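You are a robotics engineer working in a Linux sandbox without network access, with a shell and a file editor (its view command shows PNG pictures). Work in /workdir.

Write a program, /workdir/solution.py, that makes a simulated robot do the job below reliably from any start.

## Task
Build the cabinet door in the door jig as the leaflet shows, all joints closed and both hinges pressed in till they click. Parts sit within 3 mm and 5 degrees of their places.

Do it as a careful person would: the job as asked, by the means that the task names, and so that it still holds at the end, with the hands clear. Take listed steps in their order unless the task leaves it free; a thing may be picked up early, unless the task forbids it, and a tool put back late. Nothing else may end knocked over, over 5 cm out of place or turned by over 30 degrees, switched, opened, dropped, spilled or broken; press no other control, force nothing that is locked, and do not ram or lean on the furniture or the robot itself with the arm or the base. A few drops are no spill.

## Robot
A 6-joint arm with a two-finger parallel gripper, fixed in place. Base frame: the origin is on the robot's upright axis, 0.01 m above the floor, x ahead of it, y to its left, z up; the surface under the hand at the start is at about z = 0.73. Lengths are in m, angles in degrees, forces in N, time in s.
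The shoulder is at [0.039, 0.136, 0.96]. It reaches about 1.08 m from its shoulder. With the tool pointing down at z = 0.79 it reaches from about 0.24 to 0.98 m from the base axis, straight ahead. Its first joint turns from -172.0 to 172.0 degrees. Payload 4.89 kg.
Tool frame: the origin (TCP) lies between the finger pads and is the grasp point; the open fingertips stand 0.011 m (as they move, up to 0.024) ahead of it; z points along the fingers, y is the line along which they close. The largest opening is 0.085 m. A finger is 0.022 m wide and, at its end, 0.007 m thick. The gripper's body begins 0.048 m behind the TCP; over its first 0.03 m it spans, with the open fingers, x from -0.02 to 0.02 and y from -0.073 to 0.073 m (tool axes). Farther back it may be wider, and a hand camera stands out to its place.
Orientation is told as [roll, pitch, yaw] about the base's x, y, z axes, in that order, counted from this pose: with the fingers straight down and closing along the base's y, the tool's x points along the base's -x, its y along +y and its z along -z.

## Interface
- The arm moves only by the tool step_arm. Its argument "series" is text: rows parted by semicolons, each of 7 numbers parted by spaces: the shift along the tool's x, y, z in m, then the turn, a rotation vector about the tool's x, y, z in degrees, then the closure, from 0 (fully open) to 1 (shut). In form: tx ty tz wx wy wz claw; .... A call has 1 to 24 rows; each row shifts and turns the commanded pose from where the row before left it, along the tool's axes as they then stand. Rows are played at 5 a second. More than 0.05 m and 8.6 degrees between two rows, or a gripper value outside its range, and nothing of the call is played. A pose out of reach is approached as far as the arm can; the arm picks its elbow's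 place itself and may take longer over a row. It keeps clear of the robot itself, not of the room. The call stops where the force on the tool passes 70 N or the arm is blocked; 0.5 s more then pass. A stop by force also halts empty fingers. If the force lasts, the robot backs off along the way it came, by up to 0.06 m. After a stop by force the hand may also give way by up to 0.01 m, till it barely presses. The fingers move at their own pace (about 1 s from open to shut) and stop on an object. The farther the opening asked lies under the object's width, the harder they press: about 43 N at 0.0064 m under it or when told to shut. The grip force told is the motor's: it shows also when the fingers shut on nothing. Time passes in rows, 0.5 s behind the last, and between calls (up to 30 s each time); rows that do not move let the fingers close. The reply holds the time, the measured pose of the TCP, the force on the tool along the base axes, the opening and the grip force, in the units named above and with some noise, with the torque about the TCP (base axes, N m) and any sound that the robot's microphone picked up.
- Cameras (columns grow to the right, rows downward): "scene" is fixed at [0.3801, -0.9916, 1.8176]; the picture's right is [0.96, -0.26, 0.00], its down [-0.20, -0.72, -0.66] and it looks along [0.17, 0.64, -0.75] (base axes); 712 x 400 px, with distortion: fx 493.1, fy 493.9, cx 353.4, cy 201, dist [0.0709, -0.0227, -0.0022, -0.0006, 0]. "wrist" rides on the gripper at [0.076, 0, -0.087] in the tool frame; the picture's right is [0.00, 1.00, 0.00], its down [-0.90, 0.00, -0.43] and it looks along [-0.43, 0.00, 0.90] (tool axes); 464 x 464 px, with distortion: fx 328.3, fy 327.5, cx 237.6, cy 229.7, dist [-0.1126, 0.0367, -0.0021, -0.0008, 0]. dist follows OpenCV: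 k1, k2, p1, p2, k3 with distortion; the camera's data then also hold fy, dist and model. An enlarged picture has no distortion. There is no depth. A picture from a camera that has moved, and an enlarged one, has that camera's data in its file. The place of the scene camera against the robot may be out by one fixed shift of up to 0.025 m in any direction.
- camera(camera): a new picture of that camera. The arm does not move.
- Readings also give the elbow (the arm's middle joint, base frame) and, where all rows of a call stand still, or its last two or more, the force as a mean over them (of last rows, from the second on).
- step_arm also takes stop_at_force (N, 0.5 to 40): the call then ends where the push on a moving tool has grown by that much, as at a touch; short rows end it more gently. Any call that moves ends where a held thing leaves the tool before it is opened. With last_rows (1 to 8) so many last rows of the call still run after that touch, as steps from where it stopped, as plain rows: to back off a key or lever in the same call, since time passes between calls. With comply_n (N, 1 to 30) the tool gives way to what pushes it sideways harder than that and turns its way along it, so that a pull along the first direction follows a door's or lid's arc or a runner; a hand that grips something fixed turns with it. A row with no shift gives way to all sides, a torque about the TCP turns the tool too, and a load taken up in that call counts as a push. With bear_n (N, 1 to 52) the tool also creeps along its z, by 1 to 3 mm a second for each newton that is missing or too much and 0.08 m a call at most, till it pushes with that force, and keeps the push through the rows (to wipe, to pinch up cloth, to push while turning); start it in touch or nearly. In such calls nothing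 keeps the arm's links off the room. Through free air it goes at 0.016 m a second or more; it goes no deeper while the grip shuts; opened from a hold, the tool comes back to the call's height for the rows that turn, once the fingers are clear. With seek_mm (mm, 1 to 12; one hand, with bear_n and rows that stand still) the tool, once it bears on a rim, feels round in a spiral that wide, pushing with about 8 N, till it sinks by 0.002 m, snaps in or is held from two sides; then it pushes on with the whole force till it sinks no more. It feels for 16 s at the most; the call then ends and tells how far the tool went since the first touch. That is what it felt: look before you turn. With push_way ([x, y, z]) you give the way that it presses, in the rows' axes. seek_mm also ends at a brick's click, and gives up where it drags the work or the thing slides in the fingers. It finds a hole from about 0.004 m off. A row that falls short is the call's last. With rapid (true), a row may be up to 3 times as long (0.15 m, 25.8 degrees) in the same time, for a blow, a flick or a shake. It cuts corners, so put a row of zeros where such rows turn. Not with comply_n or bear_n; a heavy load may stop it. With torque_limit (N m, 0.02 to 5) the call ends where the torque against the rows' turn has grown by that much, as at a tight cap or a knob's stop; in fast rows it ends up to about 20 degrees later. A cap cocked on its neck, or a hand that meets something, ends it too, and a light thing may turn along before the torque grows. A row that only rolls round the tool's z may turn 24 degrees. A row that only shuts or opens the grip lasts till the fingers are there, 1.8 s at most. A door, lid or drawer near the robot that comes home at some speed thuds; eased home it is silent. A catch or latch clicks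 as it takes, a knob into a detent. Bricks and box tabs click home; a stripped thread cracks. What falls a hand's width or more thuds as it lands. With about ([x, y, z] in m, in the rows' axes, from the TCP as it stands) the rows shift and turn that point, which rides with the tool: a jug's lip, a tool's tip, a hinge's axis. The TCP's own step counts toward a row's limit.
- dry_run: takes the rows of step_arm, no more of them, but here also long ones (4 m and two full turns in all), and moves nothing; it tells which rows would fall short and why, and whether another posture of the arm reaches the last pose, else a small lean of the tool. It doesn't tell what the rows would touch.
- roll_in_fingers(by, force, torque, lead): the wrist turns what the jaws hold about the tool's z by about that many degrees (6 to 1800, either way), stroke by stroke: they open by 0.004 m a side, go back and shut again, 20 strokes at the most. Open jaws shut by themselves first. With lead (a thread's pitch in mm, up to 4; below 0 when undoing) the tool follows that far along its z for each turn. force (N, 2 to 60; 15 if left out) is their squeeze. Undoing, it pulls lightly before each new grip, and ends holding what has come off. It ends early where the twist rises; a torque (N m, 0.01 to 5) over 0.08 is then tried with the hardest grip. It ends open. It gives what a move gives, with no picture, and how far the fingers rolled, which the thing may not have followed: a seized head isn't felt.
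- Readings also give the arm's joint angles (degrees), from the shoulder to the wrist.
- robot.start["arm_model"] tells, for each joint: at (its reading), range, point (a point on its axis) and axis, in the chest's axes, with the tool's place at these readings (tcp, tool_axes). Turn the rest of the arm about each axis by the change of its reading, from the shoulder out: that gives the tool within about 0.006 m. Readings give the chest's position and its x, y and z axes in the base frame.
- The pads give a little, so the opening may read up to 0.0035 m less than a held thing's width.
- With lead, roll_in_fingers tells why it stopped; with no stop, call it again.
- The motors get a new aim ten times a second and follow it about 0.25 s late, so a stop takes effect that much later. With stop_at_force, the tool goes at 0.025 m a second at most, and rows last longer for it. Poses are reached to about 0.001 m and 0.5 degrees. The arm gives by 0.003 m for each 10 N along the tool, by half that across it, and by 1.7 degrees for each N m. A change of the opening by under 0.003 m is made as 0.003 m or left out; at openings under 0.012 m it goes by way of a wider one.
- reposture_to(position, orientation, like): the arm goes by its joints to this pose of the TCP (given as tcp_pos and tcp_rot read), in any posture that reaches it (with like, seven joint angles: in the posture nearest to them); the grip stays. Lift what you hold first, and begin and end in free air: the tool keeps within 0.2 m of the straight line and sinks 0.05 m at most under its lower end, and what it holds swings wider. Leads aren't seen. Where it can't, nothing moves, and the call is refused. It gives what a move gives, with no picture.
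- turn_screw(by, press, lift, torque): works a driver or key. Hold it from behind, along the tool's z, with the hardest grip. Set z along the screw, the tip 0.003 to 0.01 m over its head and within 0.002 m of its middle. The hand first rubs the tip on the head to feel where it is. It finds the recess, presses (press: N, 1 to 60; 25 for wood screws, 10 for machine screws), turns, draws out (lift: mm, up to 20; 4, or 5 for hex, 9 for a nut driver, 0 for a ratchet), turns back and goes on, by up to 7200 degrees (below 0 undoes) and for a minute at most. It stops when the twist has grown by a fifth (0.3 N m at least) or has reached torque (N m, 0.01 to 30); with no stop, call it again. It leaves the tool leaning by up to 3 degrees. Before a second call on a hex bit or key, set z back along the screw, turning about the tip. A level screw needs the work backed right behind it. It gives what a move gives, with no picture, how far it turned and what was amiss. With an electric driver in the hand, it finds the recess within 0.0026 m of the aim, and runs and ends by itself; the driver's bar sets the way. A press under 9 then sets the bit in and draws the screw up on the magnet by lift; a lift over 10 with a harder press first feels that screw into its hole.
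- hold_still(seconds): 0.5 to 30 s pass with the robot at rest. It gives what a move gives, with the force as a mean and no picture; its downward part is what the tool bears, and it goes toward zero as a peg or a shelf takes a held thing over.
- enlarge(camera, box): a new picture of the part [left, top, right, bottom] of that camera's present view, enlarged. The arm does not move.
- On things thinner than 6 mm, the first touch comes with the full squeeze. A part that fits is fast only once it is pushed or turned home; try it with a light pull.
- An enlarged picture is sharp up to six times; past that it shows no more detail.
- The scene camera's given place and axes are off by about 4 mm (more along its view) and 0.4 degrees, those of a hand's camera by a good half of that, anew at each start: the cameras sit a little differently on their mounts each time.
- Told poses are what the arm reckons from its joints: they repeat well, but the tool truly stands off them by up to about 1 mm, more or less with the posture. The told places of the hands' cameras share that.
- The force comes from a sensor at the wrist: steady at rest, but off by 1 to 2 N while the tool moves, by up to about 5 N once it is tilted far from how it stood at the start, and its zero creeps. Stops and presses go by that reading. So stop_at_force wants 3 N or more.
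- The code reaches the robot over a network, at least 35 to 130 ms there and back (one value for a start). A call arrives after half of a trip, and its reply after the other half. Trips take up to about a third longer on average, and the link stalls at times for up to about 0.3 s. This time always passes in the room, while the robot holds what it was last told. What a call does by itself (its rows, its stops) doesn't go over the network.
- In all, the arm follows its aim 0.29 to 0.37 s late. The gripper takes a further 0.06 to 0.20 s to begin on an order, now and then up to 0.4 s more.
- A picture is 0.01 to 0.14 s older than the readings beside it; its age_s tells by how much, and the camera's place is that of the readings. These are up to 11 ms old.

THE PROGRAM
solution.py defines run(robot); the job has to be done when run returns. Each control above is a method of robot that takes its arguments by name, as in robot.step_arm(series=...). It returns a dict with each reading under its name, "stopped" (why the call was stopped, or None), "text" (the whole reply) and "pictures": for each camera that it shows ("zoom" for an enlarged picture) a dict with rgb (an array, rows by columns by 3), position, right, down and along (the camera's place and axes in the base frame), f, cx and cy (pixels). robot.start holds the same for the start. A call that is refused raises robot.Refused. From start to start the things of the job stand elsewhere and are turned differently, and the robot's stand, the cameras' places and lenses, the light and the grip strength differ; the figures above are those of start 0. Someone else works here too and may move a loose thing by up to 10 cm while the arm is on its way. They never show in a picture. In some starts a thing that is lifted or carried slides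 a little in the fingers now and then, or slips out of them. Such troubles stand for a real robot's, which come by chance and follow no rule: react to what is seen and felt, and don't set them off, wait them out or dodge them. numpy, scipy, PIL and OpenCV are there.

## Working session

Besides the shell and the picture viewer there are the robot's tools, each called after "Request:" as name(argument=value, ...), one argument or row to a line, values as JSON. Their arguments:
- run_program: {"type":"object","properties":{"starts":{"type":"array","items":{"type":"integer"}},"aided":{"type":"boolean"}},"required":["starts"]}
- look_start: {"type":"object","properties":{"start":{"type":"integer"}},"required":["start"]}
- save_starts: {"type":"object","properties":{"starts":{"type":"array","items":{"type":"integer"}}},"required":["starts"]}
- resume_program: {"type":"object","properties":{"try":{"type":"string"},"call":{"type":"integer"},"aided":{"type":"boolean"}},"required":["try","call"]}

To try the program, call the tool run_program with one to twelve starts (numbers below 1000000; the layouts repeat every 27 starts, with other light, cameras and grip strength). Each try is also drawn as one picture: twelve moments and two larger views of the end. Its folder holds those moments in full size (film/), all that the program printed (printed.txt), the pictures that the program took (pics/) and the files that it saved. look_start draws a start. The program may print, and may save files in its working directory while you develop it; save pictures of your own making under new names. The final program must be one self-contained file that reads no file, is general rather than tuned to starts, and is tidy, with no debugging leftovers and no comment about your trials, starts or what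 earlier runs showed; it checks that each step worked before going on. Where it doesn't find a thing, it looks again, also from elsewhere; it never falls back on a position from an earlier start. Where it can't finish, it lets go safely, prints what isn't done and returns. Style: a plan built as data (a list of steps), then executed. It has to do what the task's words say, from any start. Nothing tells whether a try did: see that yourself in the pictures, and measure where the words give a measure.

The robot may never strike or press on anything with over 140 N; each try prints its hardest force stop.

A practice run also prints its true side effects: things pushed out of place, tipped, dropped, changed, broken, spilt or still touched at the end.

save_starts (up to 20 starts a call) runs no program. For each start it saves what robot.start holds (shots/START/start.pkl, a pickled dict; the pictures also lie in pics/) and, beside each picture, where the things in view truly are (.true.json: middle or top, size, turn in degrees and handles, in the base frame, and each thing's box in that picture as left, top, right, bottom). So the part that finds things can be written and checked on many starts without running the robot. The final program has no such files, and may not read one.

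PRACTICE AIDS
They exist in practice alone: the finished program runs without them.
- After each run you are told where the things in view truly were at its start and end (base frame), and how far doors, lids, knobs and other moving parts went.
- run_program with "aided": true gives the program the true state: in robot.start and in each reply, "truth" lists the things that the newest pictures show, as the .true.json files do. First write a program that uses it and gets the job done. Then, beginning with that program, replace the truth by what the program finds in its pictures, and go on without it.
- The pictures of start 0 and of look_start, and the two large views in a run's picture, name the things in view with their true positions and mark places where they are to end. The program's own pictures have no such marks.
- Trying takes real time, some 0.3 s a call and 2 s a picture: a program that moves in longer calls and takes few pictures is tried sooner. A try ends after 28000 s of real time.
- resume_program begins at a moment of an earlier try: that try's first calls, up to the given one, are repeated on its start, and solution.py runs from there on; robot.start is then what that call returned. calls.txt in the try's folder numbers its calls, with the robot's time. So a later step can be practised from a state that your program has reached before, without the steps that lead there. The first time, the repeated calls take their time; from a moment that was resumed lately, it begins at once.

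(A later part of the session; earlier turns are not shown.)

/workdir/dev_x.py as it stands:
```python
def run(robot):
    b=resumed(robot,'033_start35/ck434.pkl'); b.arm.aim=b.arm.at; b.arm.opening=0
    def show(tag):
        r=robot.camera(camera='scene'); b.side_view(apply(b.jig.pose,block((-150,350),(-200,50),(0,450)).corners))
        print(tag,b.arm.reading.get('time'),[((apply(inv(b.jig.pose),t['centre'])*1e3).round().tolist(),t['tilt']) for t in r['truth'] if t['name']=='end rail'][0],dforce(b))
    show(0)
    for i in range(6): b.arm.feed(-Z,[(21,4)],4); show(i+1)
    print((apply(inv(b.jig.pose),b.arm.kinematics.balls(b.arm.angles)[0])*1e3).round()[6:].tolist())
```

```bash
cd /workdir && wc -l src/* && cat build.sh && mkdir -p bak/051 && cp src/* bak/051/
```

```text
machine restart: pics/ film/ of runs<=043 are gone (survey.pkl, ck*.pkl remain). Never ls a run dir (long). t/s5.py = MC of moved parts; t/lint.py
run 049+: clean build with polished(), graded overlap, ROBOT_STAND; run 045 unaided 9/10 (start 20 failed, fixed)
   101 src/a_math.py
   125 src/b_shapes.py
   180 src/c_parts.py
   183 src/d_arm.py
   289 src/e_eye.py
   115 src/f_find.py
   135 src/g_room.py
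   410 src/h_bench.py
    65 src/i_grips.py
   371 src/j_hands.py
   425 src/k_build.py
    37 src/l_plan.py
  2436 total
#!/bin/bash
# usage: build.sh            -> final program
#        build.sh dev_x.py   -> sources + dev tools + that run file
cd /workdir
if [ -z "$1" ]; then cat src/*.py > solution.py; else cat src/*.py dev_tools.py "$@" > solution.py; fi
python3 -c "import ast;ast.parse(open('solution.py').read())" && wc -l solution.py
```

```bash
cd /workdir && cat src/j_hands.py
```

```text
# ---------------------------------------------------------------- taking and putting

Hold = namedtuple("Hold", "grip twin rock opening start goal cost")
Drag = namedtuple("Drag", "tool gap vector")
SMALL_PARTS = END_RAIL, CENTER_RAIL, SLAT, HINGE
DOOR = Shape("room for the door", PALE, [block(400, 40, (0, 265))], spacing=30)
ROUND_THE_DOOR = Shape("room to work on the door", PALE, [block(440, (-70, 400), (-12, 250))], spacing=60)
GRID_STEPS = (1, 0), (-1, 0), (0, 1), (0, -1), (1, 1), (1, -1), (-1, 1), (-1, -1)
# Where the fingertips may rest on a thing: along it, as a share of its length, and aside (mm).
TOUCH_SPOTS = [(side * share, side * aside) for share, aside in ((0, 0), (0.2, 0), (0.35, 0), (0, 7), (0.45, 0))
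               for side in (1, -1)][1:]
SLIDES = ([(size * np.sin(way), size * np.cos(way), 0) for size in (5, 10) for way in np.arange(8) * np.pi / 4]
          + [(0, down, side * angle) for down in (0, 5) for side in (1, -1) for angle in (4, 9, 16)])


class Worker(Bench):
    """Takes loose parts up, keeps an eye on them in the hand and puts them down."""

    def __init__(self, robot):
        super().__init__(robot)
        self.taken_from = self.in_hand = self.last_support = self.doubted = None
        self.rack_drawn, self.laid_aside, self.missed = 0.0, [], []

    # ---- choosing a hold

    def way_in(self, room, place, grip, wider=0.0):
        """(cost, opening, pose to start from) for taking a part at this place, or None."""
        tool = place @ grip.tool
        if tool[2, 2] > -0.3 or room.clearance(tool, grip.width) < 1.2 * MM:
            return None
        for cost, spare in enumerate((18, 12, 8, 5)):
            opening = grip.width + spare * MM + wider
            for back in (-tool[:3, 2], -place[:3, :3] @ grip.inward, Z):
                path = [moved(tool, back * distance) for distance in (0, 0.015, 0.035, 0.06)]
                if room.passes(path, opening + 2 * MM, None, 1.2 * MM):
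                    misses = sum(all(np.less(apart(tool, missed), (0.015, 20))) for missed in self.missed)
                    return cost + self.strain(tool) + 2 * misses, opening, path[-1]
        return None

    def strain(self, tool):
        """Grows from 0 as the arm nears the limits of its joints."""
        kinematics = self.arm.kinematics
        q = kinematics.angles(tool)
        return 2 * ramp(np.minimum(q - kinematics.low, kinematics.high - q), 10, 0).sum()

    def best_hold(self, thing, goal_for=lambda grip: (0, None), place=None, limit=np.inf, extra=()):
        """The best way to take the thing, or None. goal_for(grip) gives (cost, the thing's goal) or None."""
        room, place = self.room([thing], extra), thing.pose if place is None else place
        best, rocks = None, [(np.eye(4), 0)] + [(rock, 1) for rock in ROCKING.get(thing.shape, ())]
        for grip in grips_for(thing.shape):
            if grip.cost >= limit:
                break
            ending = goal_for(grip)
            for twin, (rock, rocked) in itertools.product(thing.shape.twins, rocks) if ending else ():
                cost, gripped = grip.cost + ending[0] + 2 * rocked, place @ twin @ rock
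                if cost >= limit or rocked and (grip.width > 0.03 or gripped[2, 2] < max(0.9, place[2, 2])):
                    continue
                entry = self.way_in(room, gripped, grip, 0.024 * rocked)
                if entry and cost + entry[0] < limit:
                    limit = cost + entry[0]
                    best = Hold(grip, twin, rock, *entry[1:], ending[1], limit)
        return best

    def free_places(self, thing):
        """Poses in which the thing would lie well clear of all else on the bench: the two handiest for each turn."""
        rack, = self.all(SLAT_BLOCK)
        reserved = [Thing(SLAT_BLOCK, rack.pose @ shift(y=y)) for y in (-0.15, 0.15)]
        reserved.append(Thing(ROUND_THE_DOOR, self.jig.pose))
        others, places = self.room([thing], reserved).things, []
        postures = [T for T in resting_poses(thing.shape)[:3] if thing.shape is HINGE or abs(T[2, 1]) > 0.9]
        for posture, yaw in itertools.product(postures, heading(self.jig.pose[:3, 0]) + np.arange(0, 360, 30)):
            turned, spots = turn(Z, yaw) @ shift(*-apply(posture, thing.shape.middle)[:2]) @ posture, []
            for x, y in itertools.product(np.arange(0.45, 0.9, 0.035), np.arange(-0.6, 0.6, 0.035)):
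                place = moved(turned, (x, y, self.level))
                on_bench = self.overhang(apply(place, thing.shape.corners)) < 0
                if on_bench and (gap := box_gap(boxes_of(thing, place), others)) > 0.015:
                    cost = np.linalg.norm(place[:3, 3] - thing.middle) - 12 * gap + 2 * abs(np.hypot(x, y) - 0.68)
                    spots.append((cost, place))
            places += [place for _, place in sorted(spots, key=lambda pair: pair[0])[:8:7]]
        return places

    def onto(self, thing, places):
        """The goal_for of best_hold for putting the thing down at the first that will do of these (cost, place)."""
        room = self.room(without=[thing])

        def goal_for(grip):
            for cost, place in places:
                for tipped, release in enumerate(tippings(thing.shape, place)):
                    if entry := self.way_in(room, release, grip):
                        return cost + entry[0] + 2 * bool(tipped), place
            return None

        return remembered(goal_for)

    def covering(self, shape, place, but=None):
        """The loose small parts that are in the way of lifting a shape from this place, the highest first."""
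        def blocks(other):
            gaps = [box_gap(boxes((shape.solids, moved(place, up * MM * Z))), boxes_of(other))
                    for up in (0, 6, 14, 25, 45)]
            return min(gaps) < min(gaps[0], 0) - 2 * MM

        blocking = [other for other in self.loose(*SMALL_PARTS) if other is not but and blocks(other)]
        return sorted(blocking, key=lambda other: -other.middle[2])

    # ---- taking

    def refresh(self, thing):
        """Look at a loose part from close by."""
        shape, up = thing.shape, thing.pose[2, :3]
        two_ways = {END_RAIL: True, PLAIN_STILE: up[2] < 0.8, HINGE_STILE: up[1] > -0.8}.get(shape)
        sides = [side * (thing.pose @ GROOVES[shape])[:3, 0] for side in (1, -1) if two_ways]
        if two_ways and abs(sides[0][2]) > 0.8:
            sides = [side * thing.pose[:3, 1] for side in (1, -1)]
        views = self.look_at(thing, 2, max(0.2, 1.6 * shape.radius), sides)
        axes = [Y] * bool(two_ways and not thing.groove_seen) + [X, Z] * (shape is HINGE_STILE)
        places = [thing.pose] + [thing.pose @ turn(axis, 180) for axis in axes]
        tried = [self.fitted(shape, place, views, reaches, instead=thing)
                 for place in places for reaches in (FINE, COARSE + FINE[4:])]
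        found, likeness = self.polished(*max(tried, key=lambda pair: pair[1]), views, instead=thing)
        if likeness < believable(shape):
            self.refuted.append((shape, thing.pose))
            self.false_leads += 1
            self.lose(thing, "is not where it was")
        thing.pose, self.false_leads = found.pose, 0
        if two_ways and (shape is not HINGE_STILE or thing.pose[2, 1] > 0.5):
            if shape is not END_RAIL:
                views = self.look_at(thing, 2, 0.17, sides, enlarged=False)
            self.note_groove(thing, self.eye.groove_true(thing, views, self.things))

    @staticmethod
    def note_groove(board, evidence):
        """Add up what speaks for the side of a board's groove, and change sides if more speaks against it."""
        if board.groove_seen + evidence < 0:
            board.pose = board.pose @ turn(Y, 180)
        board.groove_seen = abs(board.groove_seen + evidence)

    def touch_down(self, way, free, force):
        """Edge along a way till the fingertips press with this force, against the reading in free air."""
        arm = self.arm
        for _ in range(4):
            arm.go(moved(arm.aim, 1.2 * MM * way), rest=2)
            if (free - arm.force) @ way > force:
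                return

    def grasp(self, thing, hold):
        arm, grip, shape = self.arm, hold.grip, thing.shape
        thing.pose = thing.pose @ hold.twin
        arm.opening = hold.opening
        self.missed.append(thing.pose @ hold.rock @ grip.tool)
        self.travel(hold.start)
        found, likeness = self.fitted(shape, thing.pose, self.snap(), FINE, instead=thing, leeway=spread(0.7, 0.5))
        if likeness > 0.7 * believable(shape) and mismatch(shape, found.pose, thing.pose) < 4 * MM:
            thing.pose = found.pose
        elif thing is not self.doubted:
            self.doubted = thing
            raise Setback(f"the {shape.name} is not seen under the fingers")
        self.doubted = None
        tool = thing.pose @ hold.rock @ grip.tool
        arm.go(between(arm.aim, tool, 0.4))
        if not arm.go(tool, 4 * MM, rest=1, stop_at_force=10) and apart(arm.at, tool)[0] > 2 * MM:
            arm.go(hold.start)
            raise Setback(f"the fingers met something beside the {shape.name}")
        if shape is SLAT and grip.width > 0.02:
            arm.wait()
            self.touch_down(tool[:3, 2], arm.force, 1.5)
        arm.set_opening(0)
        if not -4 * MM < arm.gap - grip.width < 2 * MM:
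            arm.set_opening(max(hold.opening, arm.gap + 4 * MM))
            arm.go(hold.start)
            raise Setback(f"the fingers missed the {shape.name}")
        self.missed.pop()
        self.grip, self.taken_from = grip, thing.pose
        thing.pose, thing.held = inv(arm.at) @ thing.pose @ hold.rock, True
        thing.pose = self.in_hand = moved(thing.pose, -Y * (thing.pose @ grip.tool)[1, 3])
        self.last_support = 1.0

    def take(self, thing, hold):
        """Grasp the thing and lift it till it is clear, or as clear as it gets."""
        self.grasp(thing, hold)
        arm, room, load = self.arm, self.room(), boxes_of(thing)
        path, clearances = [moved(arm.aim, height * MM * Z) for height in (0, 3)], [-np.inf, -1]
        for height in (8, 16, 30, 45, 55, *range(70, 220, 15)):
            path.append(moved(arm.aim, height * MM * Z))
            if (clearance := room.clearance(path[-1], arm.gap, load)) < -0.02:
                break
            clearances.append(min(clearance, 3 * MM) + 1e-6 * height)
            if height >= 55 and clearance > 3 * MM:
                break
        arm.play(path[:np.argmax(clearances) + 1])
        self.check_hold()

    # ---- holding

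    def bands(self):
        """The held part's edge points in sight, parted into bands of the picture that are worth enlarging."""
        thing, camera = self.held, CAMERA @ self.eye.mount
        points = thing.shape.points[~thing.shape.hides(apply(inv(thing.pose), camera[:3, 3]), thing.shape.points)]
        local = apply(inv(camera) @ thing.pose, points)
        flat = local[:, :2] / np.maximum(local[:, 2:], 0.01)
        seen = np.abs(flat).max(1) < 0.68
        points, rows = points[seen], flat[seen, 1]
        count = np.ceil(np.ptp(rows) / 0.5)
        band = np.minimum((rows - rows.min()) * count // np.ptp(rows), count - 1)
        return [apply(thing.place(self.arm.at), points[band == i]) for i in np.unique(band)]

    def sight_held(self, views):
        """Measure how the part sits in the fingers; it may have slid or turned between the pads."""
        thing, closing = self.held, np.abs(self.grip.tool[:3, 1])
        scene = self.others(thing)
        pads = shift(z=15 * MM)

        def tried(x, z, angle):
            start = shift(x * MM, 0, z * MM) @ pads @ turn(Y, angle) @ inv(pads) @ self.in_hand
            trial = Thing(thing.shape, start, held=True)
            self.eye.fit([trial], views, scene, FINE, {trial: spread(2 - 1.4 * closing, 0.3 + 1.2 * closing)})
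            support = self.eye.joint_support(trial, views, scene)
            return support - 0.005 * np.linalg.norm((x, z, angle)), support, start, trial.pose

        tries = [tried(0, 0, 0)]
        if tries[0][1] < self.last_support - 0.06:
            tries += [tried(*slide) for slide in SLIDES]
        _, self.last_support, self.in_hand, thing.pose = max(tries, key=lambda result: result[0])

    def held_corners(self):
        return apply(self.arm.at, self.held.corners)

    # ---- putting down

    def let_go(self, spare=10 * MM, upward=False):
        """Open the fingers and draw them back, or up."""
        thing, arm = self.held, self.arm
        thing.pose, thing.held = arm.at @ thing.pose, False
        arm.set_opening(min(OPEN, max(self.grip.width, arm.gap) + spare))
        way = Z if upward else -arm.aim[:3, 2]
        arm.play([moved(arm.aim, way * length * MM) for length in (4, 10, 18, 30, 50)], rest=2)

    def put_down(self, place):
        thing, arm, room = self.held, self.arm, self.room()
        release = next((T for T in tippings(thing.shape, place) if self.way_in(room, T, self.grip)), place)
        self.travel(moved(release, 0.04 * Z) @ inv(thing.pose))
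        self.sight_held(self.snap() + [self.side_view(self.held_corners())])
        arm.go(moved(release, 0.016 * Z) @ inv(thing.pose), 0.015, rest=2)
        arm.feed(-Z, [(10, 3), (10, 1.5)], 5)
        self.check_hold()
        blocked = not room.passes([arm.aim @ shift(z=-back) for back in (0.025, 0.05)], arm.gap + 10 * MM, None, 0)
        self.let_go(upward=blocked and abs(arm.aim[2, 1]) < 0.3)
        if release is not place:
            thing.pose = place

    # ---- dragging

    def touches(self, thing):
        """(tool pose, opening) with the fingertips on top of the thing, the steadiest first."""
        own, size = boxes_of(thing), np.ptp(thing.shape.corners, axis=0)
        along = thing.pose[:3, size.argmax()]
        pitches = 0, 10, -10, 22, -22, 35, -35
        for (share, aside), gap, pitch, yaw in itertools.product(TOUCH_SPOTS, (0.045, 0), pitches, (90, -90, 0, 180)):
            if gap and (thing.shape is HINGE or yaw % 180 == 0 or abs(share) > 0.3):
                continue
            spot = thing.middle + share * size.max() * along + aside * MM * np.cross(Z, along)
            tool = moved(tool_down(heading(along) + yaw, pitch), spot + 0.06 * Z) @ shift(z=-finger_reach(gap))
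            for _ in range(6):
                tool = moved(tool, -Z * (left := box_gap(carried(hand_boxes(round(gap / MM)), tool), own)))
            if left < 0.5 * MM:
                yield tool, gap

    def best_drag(self, thing, goal_for):
        """The first straight leg of the shortest way to drag a thing to where it is most easily taken, or None."""
        room, touches = self.room([thing]), list(self.touches(thing))
        grid = 0.013 * turn(Z, heading(thing.pose[:3, np.ptp(thing.shape.corners, axis=0).argmax()]))[:3, :2]
        least = min(box_gap(boxes_of(thing), room.things), 0) - 1.5 * MM
        farthest = max(0, self.overhang(thing.middle[None])) + 0.01

        def fits(vector, gap=least):
            clear = box_gap(boxes_of(thing, moved(thing.pose, vector)), room.things) > gap
            return clear and self.overhang(thing.middle[None] + vector) < farthest

        def touch_at(vectors):
            vectors = [*vectors, vectors[0] + 0.04 * Z, vectors[-1] + 0.04 * Z]
            return next(((tool, gap) for tool, gap in touches
                         if room.passes((moved(tool, v) for v in vectors), gap, None, 2 * MM)), None)

        def ways():
            known, queue = {(0, 0): []}, [(0, 0)]
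            for cell, step in ((cell, step) for cell in queue for step in GRID_STEPS):
                if (new := (cell[0] + step[0], cell[1] + step[1])) not in known:
                    known[new] = known[cell] + [grid @ new]
                    if fits(grid @ new) and touch_at([grid @ new]):
                        queue.append(new)
                        yield known[new]

        best, limit = [], np.inf
        for way in itertools.islice(ways(), 700):
            hold = self.best_hold(thing, goal_for, moved(thing.pose, way[-1]), limit)
            remote = max(0, np.linalg.norm((thing.middle + way[-1])[:2]) - 0.9)
            if (cost := (hold.cost if hold else 15 + 100 * remote) + 3 * (not fits(way[-1], 0.015))) < limit:
                best, limit = way, cost - 0.5
            if limit < 3:
                break
        legs = [np.linspace(np.zeros(3), end, 2 * len(best)) for end in best[::-1]]
        return next((Drag(*touch, leg[-1]) for leg in legs if all(map(fits, leg)) and (touch := touch_at(leg))), None)

    def drag(self, thing, drag):
        """Press the fingertips lightly on the thing and draw it along."""
        arm = self.arm
        arm.opening = drag.gap
        self.travel(moved(drag.tool, 0.04 * Z))
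        free = arm.force
        if not arm.feed(-Z, [(32, 4), (18, 1.5)], 6) and apart(arm.at, drag.tool)[0] < 8 * MM:
            self.touch_down(-Z, free, 6)
            before = arm.at[:3, 3]
            arm.feed(unit(drag.vector), [(np.linalg.norm(drag.vector) / MM, 5)], 25)
            thing.pose = moved(thing.pose, (arm.at[:3, 3] - before) * [1, 1, 0])
        arm.go(moved(arm.aim, 0.04 * Z), 0.015)

    def racked(self):
        """The slats that stand in the slat block."""
        rack, = self.all(SLAT_BLOCK)
        return [slat for slat in self.loose(SLAT) if box_gap(boxes_of(slat), boxes_of(rack)) < -9 * MM]

    def strays(self, *shapes):
        """The loose parts, less the slats in their block."""
        racked = self.racked()
        return [part for part in self.loose(*shapes) if part not in racked]

    def rack_way(self):
        """The slat block, and the way along it toward the robot."""
        rack, = self.all(SLAT_BLOCK)
        return rack, -rack.pose[:3, 1] * np.sign(rack.pose[:3, 1] @ rack.middle)

    def behind_rack(self, part):
        """Whether the slat block would shove the part on its way back."""
        rack, inward = self.rack_way()
        now, later = (box_gap(boxes_of(part), boxes_of(rack, moved(rack.pose, -back * inward)))
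                      for back in (0, self.rack_drawn))
        return later < min(now, 0) - 2 * MM

    def slide_rack(self):
        """Draw the slat block near while some of its slats are out of reach, and slide it back afterwards."""
        (rack, inward), slats = self.rack_way(), self.racked()

        def in_reach(drawn, spare):
            def reached(slat):
                place = pose(rack.pose[:3, :3], slat.middle + (drawn - self.rack_drawn) * inward)
                tools = [place @ grip.tool for grip in grips_for(SLAT) if grip.cost < 4]
                return any(self.arm.kinematics.angles(tool, -spare) is not None for tool in tools if tool[2, 2] < -0.99)
            return all(map(reached, slats))

        needed = next((drawn for drawn in np.arange(0, 0.13, 0.01) if in_reach(drawn, 14 if drawn else 12)), 0.13)
        length = needed - self.rack_drawn
        if not slats or abs(length) < 8 * MM or in_reach(self.rack_drawn, 10) and not in_reach(0, 12):
            return
        handle = max(slats, key=lambda slat: (bool(self.best_hold(slat, limit=5)), slat.middle @ inward))
        self.refresh(handle)
        if not (hold := self.best_hold(handle)):
            return
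        self.grasp(handle, hold)
        before = self.arm.at[:3, 3]
        self.arm.feed(inward * np.sign(length), [(abs(length) / MM, 5)], 25)
        self.arm.go(moved(self.arm.aim, -2 * MM * inward * np.sign(length)))
        gone = (self.arm.at[:3, 3] - before) @ inward
        self.let_go()
        self.rack_drawn += gone
        for thing in {rack, *slats} - {handle}:
            thing.pose = moved(thing.pose, gone * inward)
        views = self.look_at(rack, 2, 0.33)
        self.eye.fit(slats, views, self.things, COARSE, {slat: spread((5, 3, 0.5), (0.3, 0.3, 2)) for slat in slats})
        if np.median([self.eye.likeness(slat, views, self.things) for slat in slats]) < believable(SLAT):
            self.lose(handle, "did not take its block along")
```

```bash
cd /workdir && cat src/k_build.py src/l_plan.py
```

```text
# ---------------------------------------------------------------- building

HOVER = 5
FAIR_COST = 6
DOOR_GIVE = shift(y=0.036) @ turn(X, -7)
LEANS = np.arange(-3.6, 3.7, 0.2)


class Builder(Worker):
    """Puts the parts into their seats."""

    def __init__(self, robot):
        super().__init__(robot)
        self.target, self.times_trued = None, 0

    def seated(self, name):
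        return next((thing for thing in self.things if thing.seat is SEATS[name]), None)

    # ---- fetching

    def coast(self, seat, grip_tool, gap, room):
        """How far (mm) before the seat the hand has to stop with this grip, or None if that is too far."""
        place, way = self.jig.pose @ seat.pose, self.jig.pose[:3, :3] @ seat.way
        for left in (*np.arange(0, seat.coast, 4), seat.coast):
            last = moved(place, -way * left * MM) @ grip_tool
            beyond = moved(last, way * (4 if left < seat.coast else 0) * MM)
            if room.passes([beyond, last @ shift(z=-0.025), last @ shift(z=-0.05)], gap + 5 * MM, None, 1 * MM):
                return left
        return None

    def into(self, seat, thing):
        """The goal_for of best_hold for a seat. Grips that keep the joint out of the camera's sight cost more."""
        place, way = self.jig.pose @ seat.pose, self.jig.pose[:3, :3] @ seat.way
        joint = apply(self.jig.pose, np.mean(list(seat.joints.values()), 0) * MM)
        room = self.room(without=[thing])

        def goal_for(grip):
            hovers = [moved(place, -way * (seat.stroke + out) * MM) @ grip.tool for out in (HOVER, 25)]
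            if not room.passes(hovers, grip.width, None, 2 * MM):
                return None
            if seat.shape is HINGE and self.arm.kinematics.angles(place @ DOOR_GIVE @ grip.tool, 2) is None:
                return None
            if (left := self.coast(seat, grip.tool, grip.width, room)) is None:
                return None
            sight = unit(apply(inv(hovers[0] @ CAMERA), joint))[1]
            if seat.shape in (PLAIN_STILE, HINGE_STILE, HINGE):
                blind = grip.tool[:3, 0] @ grip.tool[:3, 3] > 0.01
            else:
                blind = ramp(sight, 0.3, 0.5) + ramp(-sight, 0.45, 0.6)
            return self.strain(hovers[0]) + 3 * blind + left / 100, place

        return remembered(goal_for)

    def goals(self, thing):
        """The goal_for of each empty seat that the thing fits, and of the detours to it."""
        seats = [seat for seat in SEATS.values() if seat.shape is thing.shape and not self.seated(seat.name)]
        return [self.into(seat, thing) for seat in seats[:2] + DETOURS.get(thing.shape, [])]

    def asides(self, thing, limit=np.inf):
        """The goal_for for laying the thing where it can be taken on at a cost under the limit.

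        With no limit, two more follow, each for laying it where the one before can take it.
        """
        goals, places = self.goals(thing), self.free_places(thing)
        for _ in range(1 if limit < np.inf else 3):
            holds = [[self.best_hold(thing, goal_for, place, limit=2 * FAIR_COST) for goal_for in goals]
                     for place in places]
            rated = [(np.mean([hold.cost if hold else 2 * FAIR_COST for hold in row]), place)
                     for row, place in zip(holds, places) if any(row)]
            goals = [self.onto(thing, sorted((pair for pair in rated if pair[0] < limit), key=lambda pair: pair[0]))]
            yield goals[0]

    def move_aside(self, thing, limit=np.inf, waiting=()):
        """(part, hold) for laying the thing aside, or for first laying aside what hinders that; or None."""
        hindering = self.covering(thing.shape, thing.pose, but=thing)
        if not set(hindering) - set(waiting) and self.laid_aside.count(thing) < 6 and self.best_hold(thing):
            for goal_for in self.asides(thing, limit):
                if hold := self.best_hold(thing, goal_for):
                    return thing, hold
        gaps = {other: box_gap(boxes_of(thing), boxes_of(other))
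                for other in self.strays(*SMALL_PARTS) if other is not thing}
        for other in hindering + [other for other in sorted(gaps, key=gaps.get) if gaps[other] < 0.02]:
            if other not in waiting and (move := self.move_aside(other, waiting=(thing, *waiting))):
                return move
        return None

    def door_gap(self, part):
        return box_gap(boxes_of(part), boxes((DOOR.solids, self.jig.pose)), 0.1)

    def cramped(self, part, limit):
        """Whether the part lies where the door will stand, or taking it past the door will cost over the limit."""
        def cost(*extra):
            hold = self.best_hold(part, extra=extra)
            return hold.cost if hold else np.inf

        gap, later = self.door_gap(part), cost(Thing(DOOR, self.jig.pose))
        shut_in = later == np.inf and apply(inv(self.jig.pose), part.middle)[1] > 0
        return gap < 0 or shut_in or later >= limit and (gap < 0.1 or later > cost() + 3)

    def best_part(self, seat):
        """(part, hold) for the seat. Parts in the door's way go first, then stray slats, then the far ones."""
        def rank(choice):
            part, hold = choice
            stray = part.shape is SLAT and part not in self.racked()
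            distance = np.linalg.norm(part.middle[:2]) if part in self.racked() else 0
            return self.door_gap(part) >= 0, not stray, hold.cost - 200 * distance

        holds = [(part, self.best_hold(part, self.into(seat, part))) for part in self.loose(seat.shape)
                 if not self.covering(part.shape, part.pose, but=part)]
        return min((choice for choice in holds if choice[1]), key=rank, default=(None, None))

    def drag_free(self, thing):
        """A drag toward where the thing can be taken for its seat or to be laid aside, or None."""
        if self.laid_aside.count(thing) > 12:
            return None
        goals = self.goals(thing) + list(self.asides(thing))
        return self.best_drag(thing, lambda grip: any(goal_for(grip) for goal_for in goals) and (0, None))

    def make_room(self, seat, but):
        """(part, hold or drag) for clearing the room that the door and the slat block need, or None."""
        for part in sorted(self.strays(*SMALL_PARTS), key=lambda part: -part.middle[2]):
            in_the_way = self.door_gap(part) < 0 or self.behind_rack(part)
            if part is not but and (in_the_way or part.shape is not seat.shape and self.cramped(part, 3)):
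                if move := self.move_aside(part):
                    return move
                trapped = in_the_way or part.shape in (SLAT, HINGE) and self.cramped(part, FAIR_COST)
                if trapped and self.laid_aside.count(part) < 4 and (drag := self.drag_free(part)):
                    return part, drag
        return None

    def next_move(self, seat):
        """(part, hold or drag, the seat it goes to or None) for the next thing to do toward filling the seat."""
        choices = ((*self.best_part(target), target) for target in [seat, *DETOURS.get(seat.shape, ())])
        part, hold, target = next((choice for choice in choices if choice[1]), (None, None, None))
        if move := self.make_room(seat, but=part):
            return *move, None
        cost = hold.cost if hold else np.inf
        for other in self.strays(seat.shape) if cost > FAIR_COST else ():
            if move := self.move_aside(other, cost - 1.5):
                return *move, None
        if hold:
            return part, hold, target
        for part in self.strays(seat.shape):
            for other in self.covering(part.shape, part.pose, but=part) + [part]:
                if drag := self.drag_free(other):
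                    return other, drag, None
        return self.loose(seat.shape)[0], None, None

    def fetch(self, seat):
        """Take a part for the seat, after laying aside what is in the way or lies awkwardly."""
        seen, rack_placed = [], seat.shape is not SLAT
        for _ in range(30):
            thing, means, self.target = self.next_move(seat)
            if not rack_placed and (means is None or thing in self.racked()):
                self.slide_rack()
                seen, rack_placed = [], True
                continue
            if thing not in seen:
                self.refresh(thing)
                seen.append(thing)
                continue
            if means is None:
                self.lose(thing, "cannot be gripped as it lies")
            if isinstance(means, Drag):
                self.drag(thing, means)
            else:
                self.take(thing, means)
                if self.target:
                    return
                self.put_down(means.goal)
            self.laid_aside.append(thing)
            seen.clear()
        raise Setback(f"no {seat.shape.name} came to lie handy")

    # ---- lining up

    def aim_for(self, seat):
        """Where the seat is now, by the parts that receive it."""
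        frames = [self.seated(name).pose @ inv(SEATS[name].pose) for name in seat.joints]
        if len(frames) == 1:
            return frames[0] @ seat.pose
        drawn = np.array(list(seat.joints.values())) * MM
        errors = np.array([apply(inv(self.jig.pose) @ T, point) for T, point in zip(frames, drawn)]) - drawn
        slant = np.polyfit(drawn[:, 0], errors[:, 1], 1)[0]
        errors[:, 1] -= slant * (drawn[:, 0] - seat.pose[0, 3])
        return self.jig.pose @ shift(*(errors.min(0) + errors.max(0)) / 2) @ seat.pose @ turn(Z, np.degrees(slant))

    def sight_door(self, views):
        """Fit the frame built so far, and set the fixed camera's view right against the hand camera's.

        Returns what turns true poses into those that the arm reckons in this posture.
        """
        built = [thing for thing in self.things if thing.seat and thing.shape not in (SLAT, HINGE)]
        leeway = {thing: spread((0.7, 0.45, 0.2), 0.12) for thing in built} | {self.jig: FIXED}

        def lean_by(degrees):
            for thing in self.things:
                if thing.seat and thing is not self.jig:
                    thing.pose = self.jig.pose @ turn(X, degrees) @ thing.seat.pose
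            return sum(self.eye.support(thing, views, self.things) for thing in built if thing.shape is HINGE_STILE)

        lean_by(max(LEANS, key=lean_by) if self.seated("hinge stile") else 0)
        off = self.eye.fit(built, views, self.things, FINE, leeway, sway=spread(0.6, 0.1))
        camera, side = self.eye.camera(views[0]), views[-1]
        reckoned = camera @ inv(off[views[0].stand]) @ inv(camera)
        side.told = reckoned @ side.told @ off[SIDE_STAND]
        return reckoned

    def line_up(self, seat, nudge):
        """Bring the held part just before its seat, seeing it with the parts that receive it. Returns its goal."""
        thing, arm = self.held, self.arm
        way = self.jig.pose[:3, :3] @ seat.way
        drawn = np.array(list(seat.joints.values())) * MM
        tips = apply(inv(seat.pose), drawn + seat.way * seat.stroke * MM)
        tolerance = (0.8 if seat.shape is SLAT else 0.45) * MM
        for attempt in range(5):
            joints = [apply(self.jig.pose, point + block(50, 24, 40).corners) for point in drawn]
            views = self.snap(*self.bands(), *joints) + [self.side_view(np.vstack([self.held_corners(), *joints]))]
            place = self.sight_door(views) @ self.aim_for(seat) @ nudge
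            self.sight_held(views)
            if seat.shape is END_RAIL and self.eye.groove_true(thing, views, self.things) < -0.5:
                self.put_back()
                self.note_groove(thing, -thing.groove_seen - 1)
                raise Setback("the rail was held with its groove outward")
            hover = moved(place, -way * (seat.stroke + HOVER) * MM)
            miss = apply(hover, tips) - apply(thing.place(arm.at), tips)
            aside = np.linalg.norm(np.cross(miss, way), axis=1).max()
            if aside < tolerance * (1 + attempt / 3) and np.abs(miss @ way).max() < 1.5 * MM:
                break
            arm.settle(hover @ inv(thing.pose), apply(thing.pose, tips), way, 0.7 * tolerance)
            self.check_hold()
        return place

    # ---- joining

    def lower(self, seat, nudge):
        """Try to slide the held part down into its seat. True if it may be let go."""
        thing, arm = self.held, self.arm
        place = self.line_up(seat, nudge)
        start, force, torque = arm.aim, arm.force, arm.torque
        coast = self.coast(seat, inv(thing.pose), self.grip.width, self.room())
        coast = seat.coast if coast is None else coast

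        def left():
            return (thing.place(arm.at)[2, 3] - place[2, 3]) / MM

        length = left() - coast + (0 if coast else 4)
        entry = min(length, HOVER + 6)
        landing = 0 if coast else 8
        arm.feed(-Z, [(entry, 1.5), (length - entry - landing, 4), (landing, 1.5)], 4 if seat.coast else 8)
        arm.wait()
        self.check_hold()
        hangs_free = np.linalg.norm(arm.force - force) < 3 and np.linalg.norm(arm.torque - torque) < 0.2
        if left() < max(coast + 2, 4.5) and (hangs_free or not coast):
            return True
        arm.go(start, 6 * MM, rest=2)
        return False

    def press(self, seat, nudge):
        """Try to push the held hinge into its bore till it clicks, following the door as it leans back."""
        thing, arm, way = self.held, self.arm, self.jig.pose[:3, 1]
        tip = shift(y=seat.stroke * MM)
        lead = nudge @ shift(z=0.4 * MM) @ tip @ turn(X, -3.5) @ inv(tip)
        place = self.line_up(seat, lead)
        start, force, arm.heard = arm.aim, arm.force, ""

        def push():
            return (force - arm.force) @ way

        def advance(length):
            gone = ((arm.aim @ thing.pose)[:3, 3] - (start @ thing.pose)[:3, 3]) @ way + length * MM
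            arm.go(moved(start @ thing.pose @ turn(X, -0.11 * push()), way * gone) @ inv(thing.pose), 2 * MM)

        arm.feed(way, [(42, 1.5)], 5)
        if (thing.place(arm.at)[:3, 3] - place[:3, 3]) @ way > 10 * MM:
            for _ in range(24):
                if "snap" in arm.heard or push() > 48 or arm.gap < 2 * MM:
                    break
                advance(3)
        for _ in range(20):
            if push() < 1.5:
                break
            advance(-np.clip(push() / 2, 2.5, 6))
        self.check_hold()
        if "snap" in arm.heard:
            upright = self.jig.pose @ seat.pose
            upright[2, 3] = (place @ inv(lead))[2, 3]
            arm.go(upright @ inv(thing.pose), 2 * MM, rest=2, stop_at_force=8)
            return True
        arm.go(start, 3 * MM, rest=2)
        return False

    def install(self, name):
        """Fetch a part for this seat, join it and see that it sits there."""
        seat = SEATS[name]
        if not self.seated(name):
            if self.held and not self.target:
                self.put_down(self.taken_from)
            if not self.held:
                self.fetch(seat)
            thing, target, way = self.held, self.target, self.jig.pose[:3, :3] @ seat.way
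            self.travel(moved(self.jig.pose @ target.pose, -way * (target.stroke + 25) * MM) @ inv(thing.pose))
            join = self.press if seat.shape is HINGE else self.lower
            if not any(join(target, nudge) for nudge in nudges(seat)):
                self.put_back()
                for rail, closing in itertools.product(map(self.seated, seat.joints), (X, Y)):
                    if rail.shape in (END_RAIL, CENTER_RAIL):
                        self.true_up(rail, closing)
                raise Setback(f"the {name} would not go in")
            self.let_go(5 * MM if abs(self.arm.at[2, 1]) > 0.7 else 12 * MM)
            thing.pose = self.jig.pose @ target.pose
            if target is not seat:
                raise Setback(f"the {name} was set down to be gripped anew")
            thing.seat = seat
        self.inspect(self.seated(name))

    def put_back(self):
        """Put the held part down where it came from; a slat is laid flat on free bench."""
        if thing := self.held:
            places = self.free_places(thing) if thing.shape is SLAT else []
            ending = self.onto(thing, [(0, place) for place in places])(self.grip)
            self.put_down(ending[1] if ending else self.taken_from)

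    # ---- checking

    def door_views(self, thing, seat, side=-Y):
        """Views of both cameras on a part of the door, with the frame round it."""
        views = self.look_at(thing, 1, max(0.22, 1.6 * thing.shape.radius), [self.jig.pose[:3, :3] @ side])
        joints = apply(self.jig.pose, np.array(list(seat.joints.values())) * MM)
        return views + [self.side_view(np.vstack([thing.corners, joints]))]

    def sight_joined(self, thing, seat, side):
        """Whether the part is seen in its seat; and if not, where it is seen on its way there, or None."""
        views, scene = self.door_views(thing, seat, side), self.others(thing)
        home, way = self.sight_door(views) @ self.aim_for(seat), self.jig.pose[:3, :3] @ seat.way
        trials = [Thing(thing.shape, moved(home, -short * MM * way)) for short in np.arange(0, seat.stroke + 4, 4)]
        if thing.shape is SLAT:
            judge, least, lead = self.eye.topmost, 0.45, 0.3
        else:
            judge, least, lead = self.eye.joint_support, 0.47 if thing.shape is HINGE else 0.53, 0.1
            for trial in trials:
                self.eye.fit([trial], views, scene, FINE, {trial: spread(1.5, 1)})
        merits = {trial: judge(trial, views, scene) for trial in trials}
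        close = [trial for trial in trials if mismatch(thing.shape, trial.pose, home) < 3.5 * MM]
        at_home = max(map(merits.get, close), default=0)
        best = max(trials, key=merits.get)
        return at_home > max(least, merits[best] - lead), best.pose if merits[best] > least else None

    def inspect(self, thing):
        """See that the part sits in its seat. One that stands short of it counts as loose again."""
        seat, thing.seat, self.target, places = thing.seat, None, None, []
        for side in (-Y, X - Y, -X - Y):
            at_home, place = self.sight_joined(thing, seat, unit(side))
            if at_home:
                thing.seat = seat
                return
            places += [] if place is None else [place]
        if not places:
            self.lose(thing, "is not in its seat")
        thing.pose = places[0]
        raise Setback(f"the {seat.name} has to be set in anew")

    def true_up(self, part, closing):
        """Stand a rail or the whole door upright between the fingers, closing along an axis, and press it down."""
        arm, part.pose = self.arm, self.jig.pose @ part.seat.pose
        top = part.shape.corners[part.shape.corners[:, 2] > part.shape.corners[:, 2].max() - 10 * MM]
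        size = np.array([*np.ptp(top[:, :2], axis=0), np.ptp(part.shape.corners[:, 2])]) / MM
        room = self.room([part])
        grips = pinches(np.zeros(3), size, closing, -Z, {0: 0}, either_way({0: 0, 20: 0}), {14: 0})
        ways = [(grip, [part.pose @ grip.tool @ shift(z=-back) for back in (0, 0.05)]) for grip in grips]
        grip = next((grip for grip, way in ways if room.passes(way, grip.width + 0.03, None, MM)), None)
        if grip is None:
            raise Setback(f"the hand cannot get at the top of the {part.seat.name}")
        tool, arm.opening = part.pose @ grip.tool, grip.width + 0.03
        self.travel(tool @ shift(z=-0.05))
        arm.go(tool, 4 * MM, rest=1, stop_at_force=10)
        for opening in (grip.width + 0.02, grip.width + 0.011, grip.width + 0.006, 0):
            arm.set_opening(opening)
        arm.feed(-Z, [(15, 1.5)], 20)
        arm.wait()
        arm.go(moved(arm.aim, 0.3 * MM * max(arm.force[2], 0) * Z), 2 * MM, rest=2)
        for spare in (3, 7, 20):
            arm.set_opening(grip.width + spare * MM)
        arm.go(tool @ shift(z=-0.05), 0.01)

    def check_door(self):
        """See that the door stands upright with its joints closed; its top tells."""
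        stile = self.seated("hinge stile")
        views = self.door_views(stile, stile.seat)
        reckoned = self.sight_door(views)
        seen = Thing(HINGE_STILE, reckoned @ stile.pose)
        self.eye.fit([seen], views, self.others(stile), COARSE[3:] + FINE, {seen: spread(3, 1)})
        off = mismatch(HINGE_STILE, seen.pose, reckoned @ self.jig.pose @ stile.seat.pose)
        if off > min(2 + self.times_trued, 4) * MM:
            self.times_trued += 1
            self.true_up(stile, Y)
            raise Setback(f"the top of the door stood {off / MM:.1f} mm out and was trued up")

    # ---- setbacks

    def recover(self):
        """Get into a state from which a step can be tried again."""
        self.arm.wait(3)
        self.check_hold()
        if self.last_seen is None:
            return
        seat = self.target and SEATS[self.target.name]
        if seat and np.linalg.norm((self.last_seen - apply(self.jig.pose @ seat.pose, seat.shape.middle))[:2]) < 0.012:
            fallen_in = Thing(seat.shape, self.jig.pose @ seat.pose)
            fallen_in.seat, self.last_seen = seat, None
            self.things.append(fallen_in)
        else:
            self.find_again()


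def nudges(seat):
    """Small changes of the aim, in the part's frame, to try one after the other."""
    across = np.cross(seat.way, X)
    steps = [1.5 * across, -1.5 * across, 2 * X, -2 * X, 3 * across, -3 * across]
    if seat.shape is PLAIN_STILE:
        steps = [2 * X, -2 * X, 4 * X, -4 * X, *steps[:2]]
    turns = [turn(Z, angle) for angle in {HINGE_STILE: (0.6, -0.6), SLAT: (1.5, -1.5)}.get(seat.shape, ())]
    return [np.eye(4), np.eye(4), *turns, *[shift(*step * MM) for step in steps]]


# ---------------------------------------------------------------- the plan

Step = namedtuple("Step", "title action arguments")
TRIES = 20
PLAN = [
    Step("find the jig and the parts", Builder.survey, ()),
    *[Step(f"fit the {name}", Builder.install, (name,)) for name in list(SEATS)[1:]],
    Step("check the door", Builder.check_door, ()),
    Step("take the hand away", Builder.stand_clear, ()),
]
RETREAT = [Step("put down what is held", Builder.put_back, ()), PLAN[-1]]


def carry_out(builder, step, tries):
    """True once the step has worked."""
    for attempt in range(tries):
        try:
            if attempt:
                builder.recover()
            step.action(builder, *step.arguments)
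            return True
        except (Setback, GiveUp, builder.robot.Refused, ValueError, LookupError, ArithmeticError, cv2.error) as why:
            print(f"{step.title}: {why}")
            if isinstance(why, GiveUp):
                break
    return False


def run(robot):
    builder = Builder(robot)
    for index, step in enumerate(PLAN):
        if not carry_out(builder, step, TRIES):
            for last_step in RETREAT:
                carry_out(builder, last_step, 1)
            print("Not done: " + "; ".join(left.title for left in PLAN[index:]))
            return
    print("The door is built.")
```

```bash
cd /workdir && cat lg.sh; ./lg.sh 051_start1005 850 915 200
```

```text
#!/bin/bash
# lg.sh RUN from to [width]
grep -v "  vs \|changed by as much\|checkpoint" /workdir/runs/$1/log.txt | awk -F'[][ ]' -v a=$2 -v b=$3 '$2>=a && $2<=b' | sed 's/, /,/g; s/ cpu [01]$//; s/ [0-9]*s\]/]/; s/  */ /g' | cut -c1-${4:-170}
[850] door [-0.2,-0.0,-1.2] [-0.07,0.1,0.02] side [-0. -0.3 0. ] [[0.0,0.2,0.0],[0.6,0.1,-0.0],[-0.3,0.5,0.1],[-0.6,0.8,-0.1]]
[850] held slat [0.0,0.1,-0.0] [-0.07,-0.01,-0.02] 0.65/0.84 err [-0.3,1.1,-1.8] 
[850] line_up goal [-0.4,0.8,-1.3] [-0.07,0.1,-0.02] at [-0.6,0.7,99.5] [-0.25,0.03,0.05] cpu 2
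[851] feed True [726.5,-351.2,932.1] [76.57,55.43,56.18] F [ 0.5 -4.8 1.1] T [0.1 0.31 0.63]
[852] lower True [81.9,0.4,171.3] [-0.25,0.03,0.05] [4.5,1.0,1.1] cpu 2
[859] door [0.4,0.6,-0.8] [-0.01,0.13,-0.03] side [ 0.1 -0. 1. ] [[-0.5,0.4,0.0],[-0.0,0.0,0.0],[-0.3,0.6,0.1],[-1.0,1.0,0.0]]
[859] joined right slat 3 True home 0.93 else 0.81
[859] true door slat [83.0,1.2,101.1] -96.0 0
[859] true door slat [83.0,1.2,62.1] -96.0 0
[859] true door slat [-81.9,1.8,180.1] 84.0 0
[859] true door slat [-81.8,0.8,140.1] -96.0 0
[859] true door slat [-81.9,1.8,101.1] -96.0 0
[859] true door slat [8.2,-14.3,19.1] -96.0 12
[859] true door slat [-81.9,1.8,62.1] -96.0 0
[859] true door slat [84.0,1.3,141.1] -96.0 0
[859] inspect right slat 3 None None
[859] STEP fit the right slat 4 t=1953
[859] next_move slat ('[722.1,-278.6,818.6] [7.9,157.82,-1.54]',0.045,array([-0.091, 0.009, 0. ])) cpu 21
[865] refresh slat [737.3,-280.3,780.9] [-9.5,10.44,-95.4] [-1.7,1.7,0.9]
[865] next_move slat ('[722.1,-278.8,818.2] [8.01,157.82,-1.56]',0.045,array([-0.091, 0.009, 0. ])) cpu 21
[867] feed False [721.8,-278.5,813.9] [8.08,157.91,-1.3] F [ 0.5 -1.1 1.6] T [0.15 0.23 0.04]
[870] touch_down tip 42.5 F [-2.6 1.6 7. ]
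[871] feed True [631.9,-269.8,811.0] [8.11,157.91,-1.44] F [ 1.3 -1. 0. ] T [0.16 0.23 0.02]
[872] next_move slat seat=True cost 0.0 grip [0.0,0.0,28.0] [0.0,180.0,0.0] open 24 rock 0
[879] PRINT fit the right slat 4: the slat is not where it was
[890] find_missing [] [('slat',[-1.7,1.5,1.8])] cpu 14
[890] find_missing [] [('slat',[-1.7,1.5,1.8])]
[890] next_move slat ('[722.0,-279.0,819.2] [7.76,157.83,-1.51]',0.045,array([-0.091, 0.009, 0. ])) cpu 21
[896] refresh slat [737.6,-280.3,781.6] [-9.54,10.69,-95.31] [-1.4,1.7,1.6]
[896] next_move slat ('[722.3,-278.8,818.9] [7.93,157.82,-1.54]',0.045,array([-0.091, 0.009, 0. ])) cpu 21
[898] feed False [722.3,-278.6,814.2] [8.34,157.59,-1.37] F [ 1. -0.2 0.8] T [0.05 0.26 0.01]
[901] touch_down tip 42.7 F [1.4 0.3 7. ]
[902] feed True [632.3,-269.7,811.0] [8.25,158.0,-1.46] F [ 1.8 -0.5 0.3] T [ 0.08 0.33 -0.01]
[903] next_move slat seat=True cost 0.0 grip [0.0,0.0,28.0] [0.0,180.0,0.0] open 24 rock 0
[910] PRINT fit the right slat 4: the slat is not where it was
```

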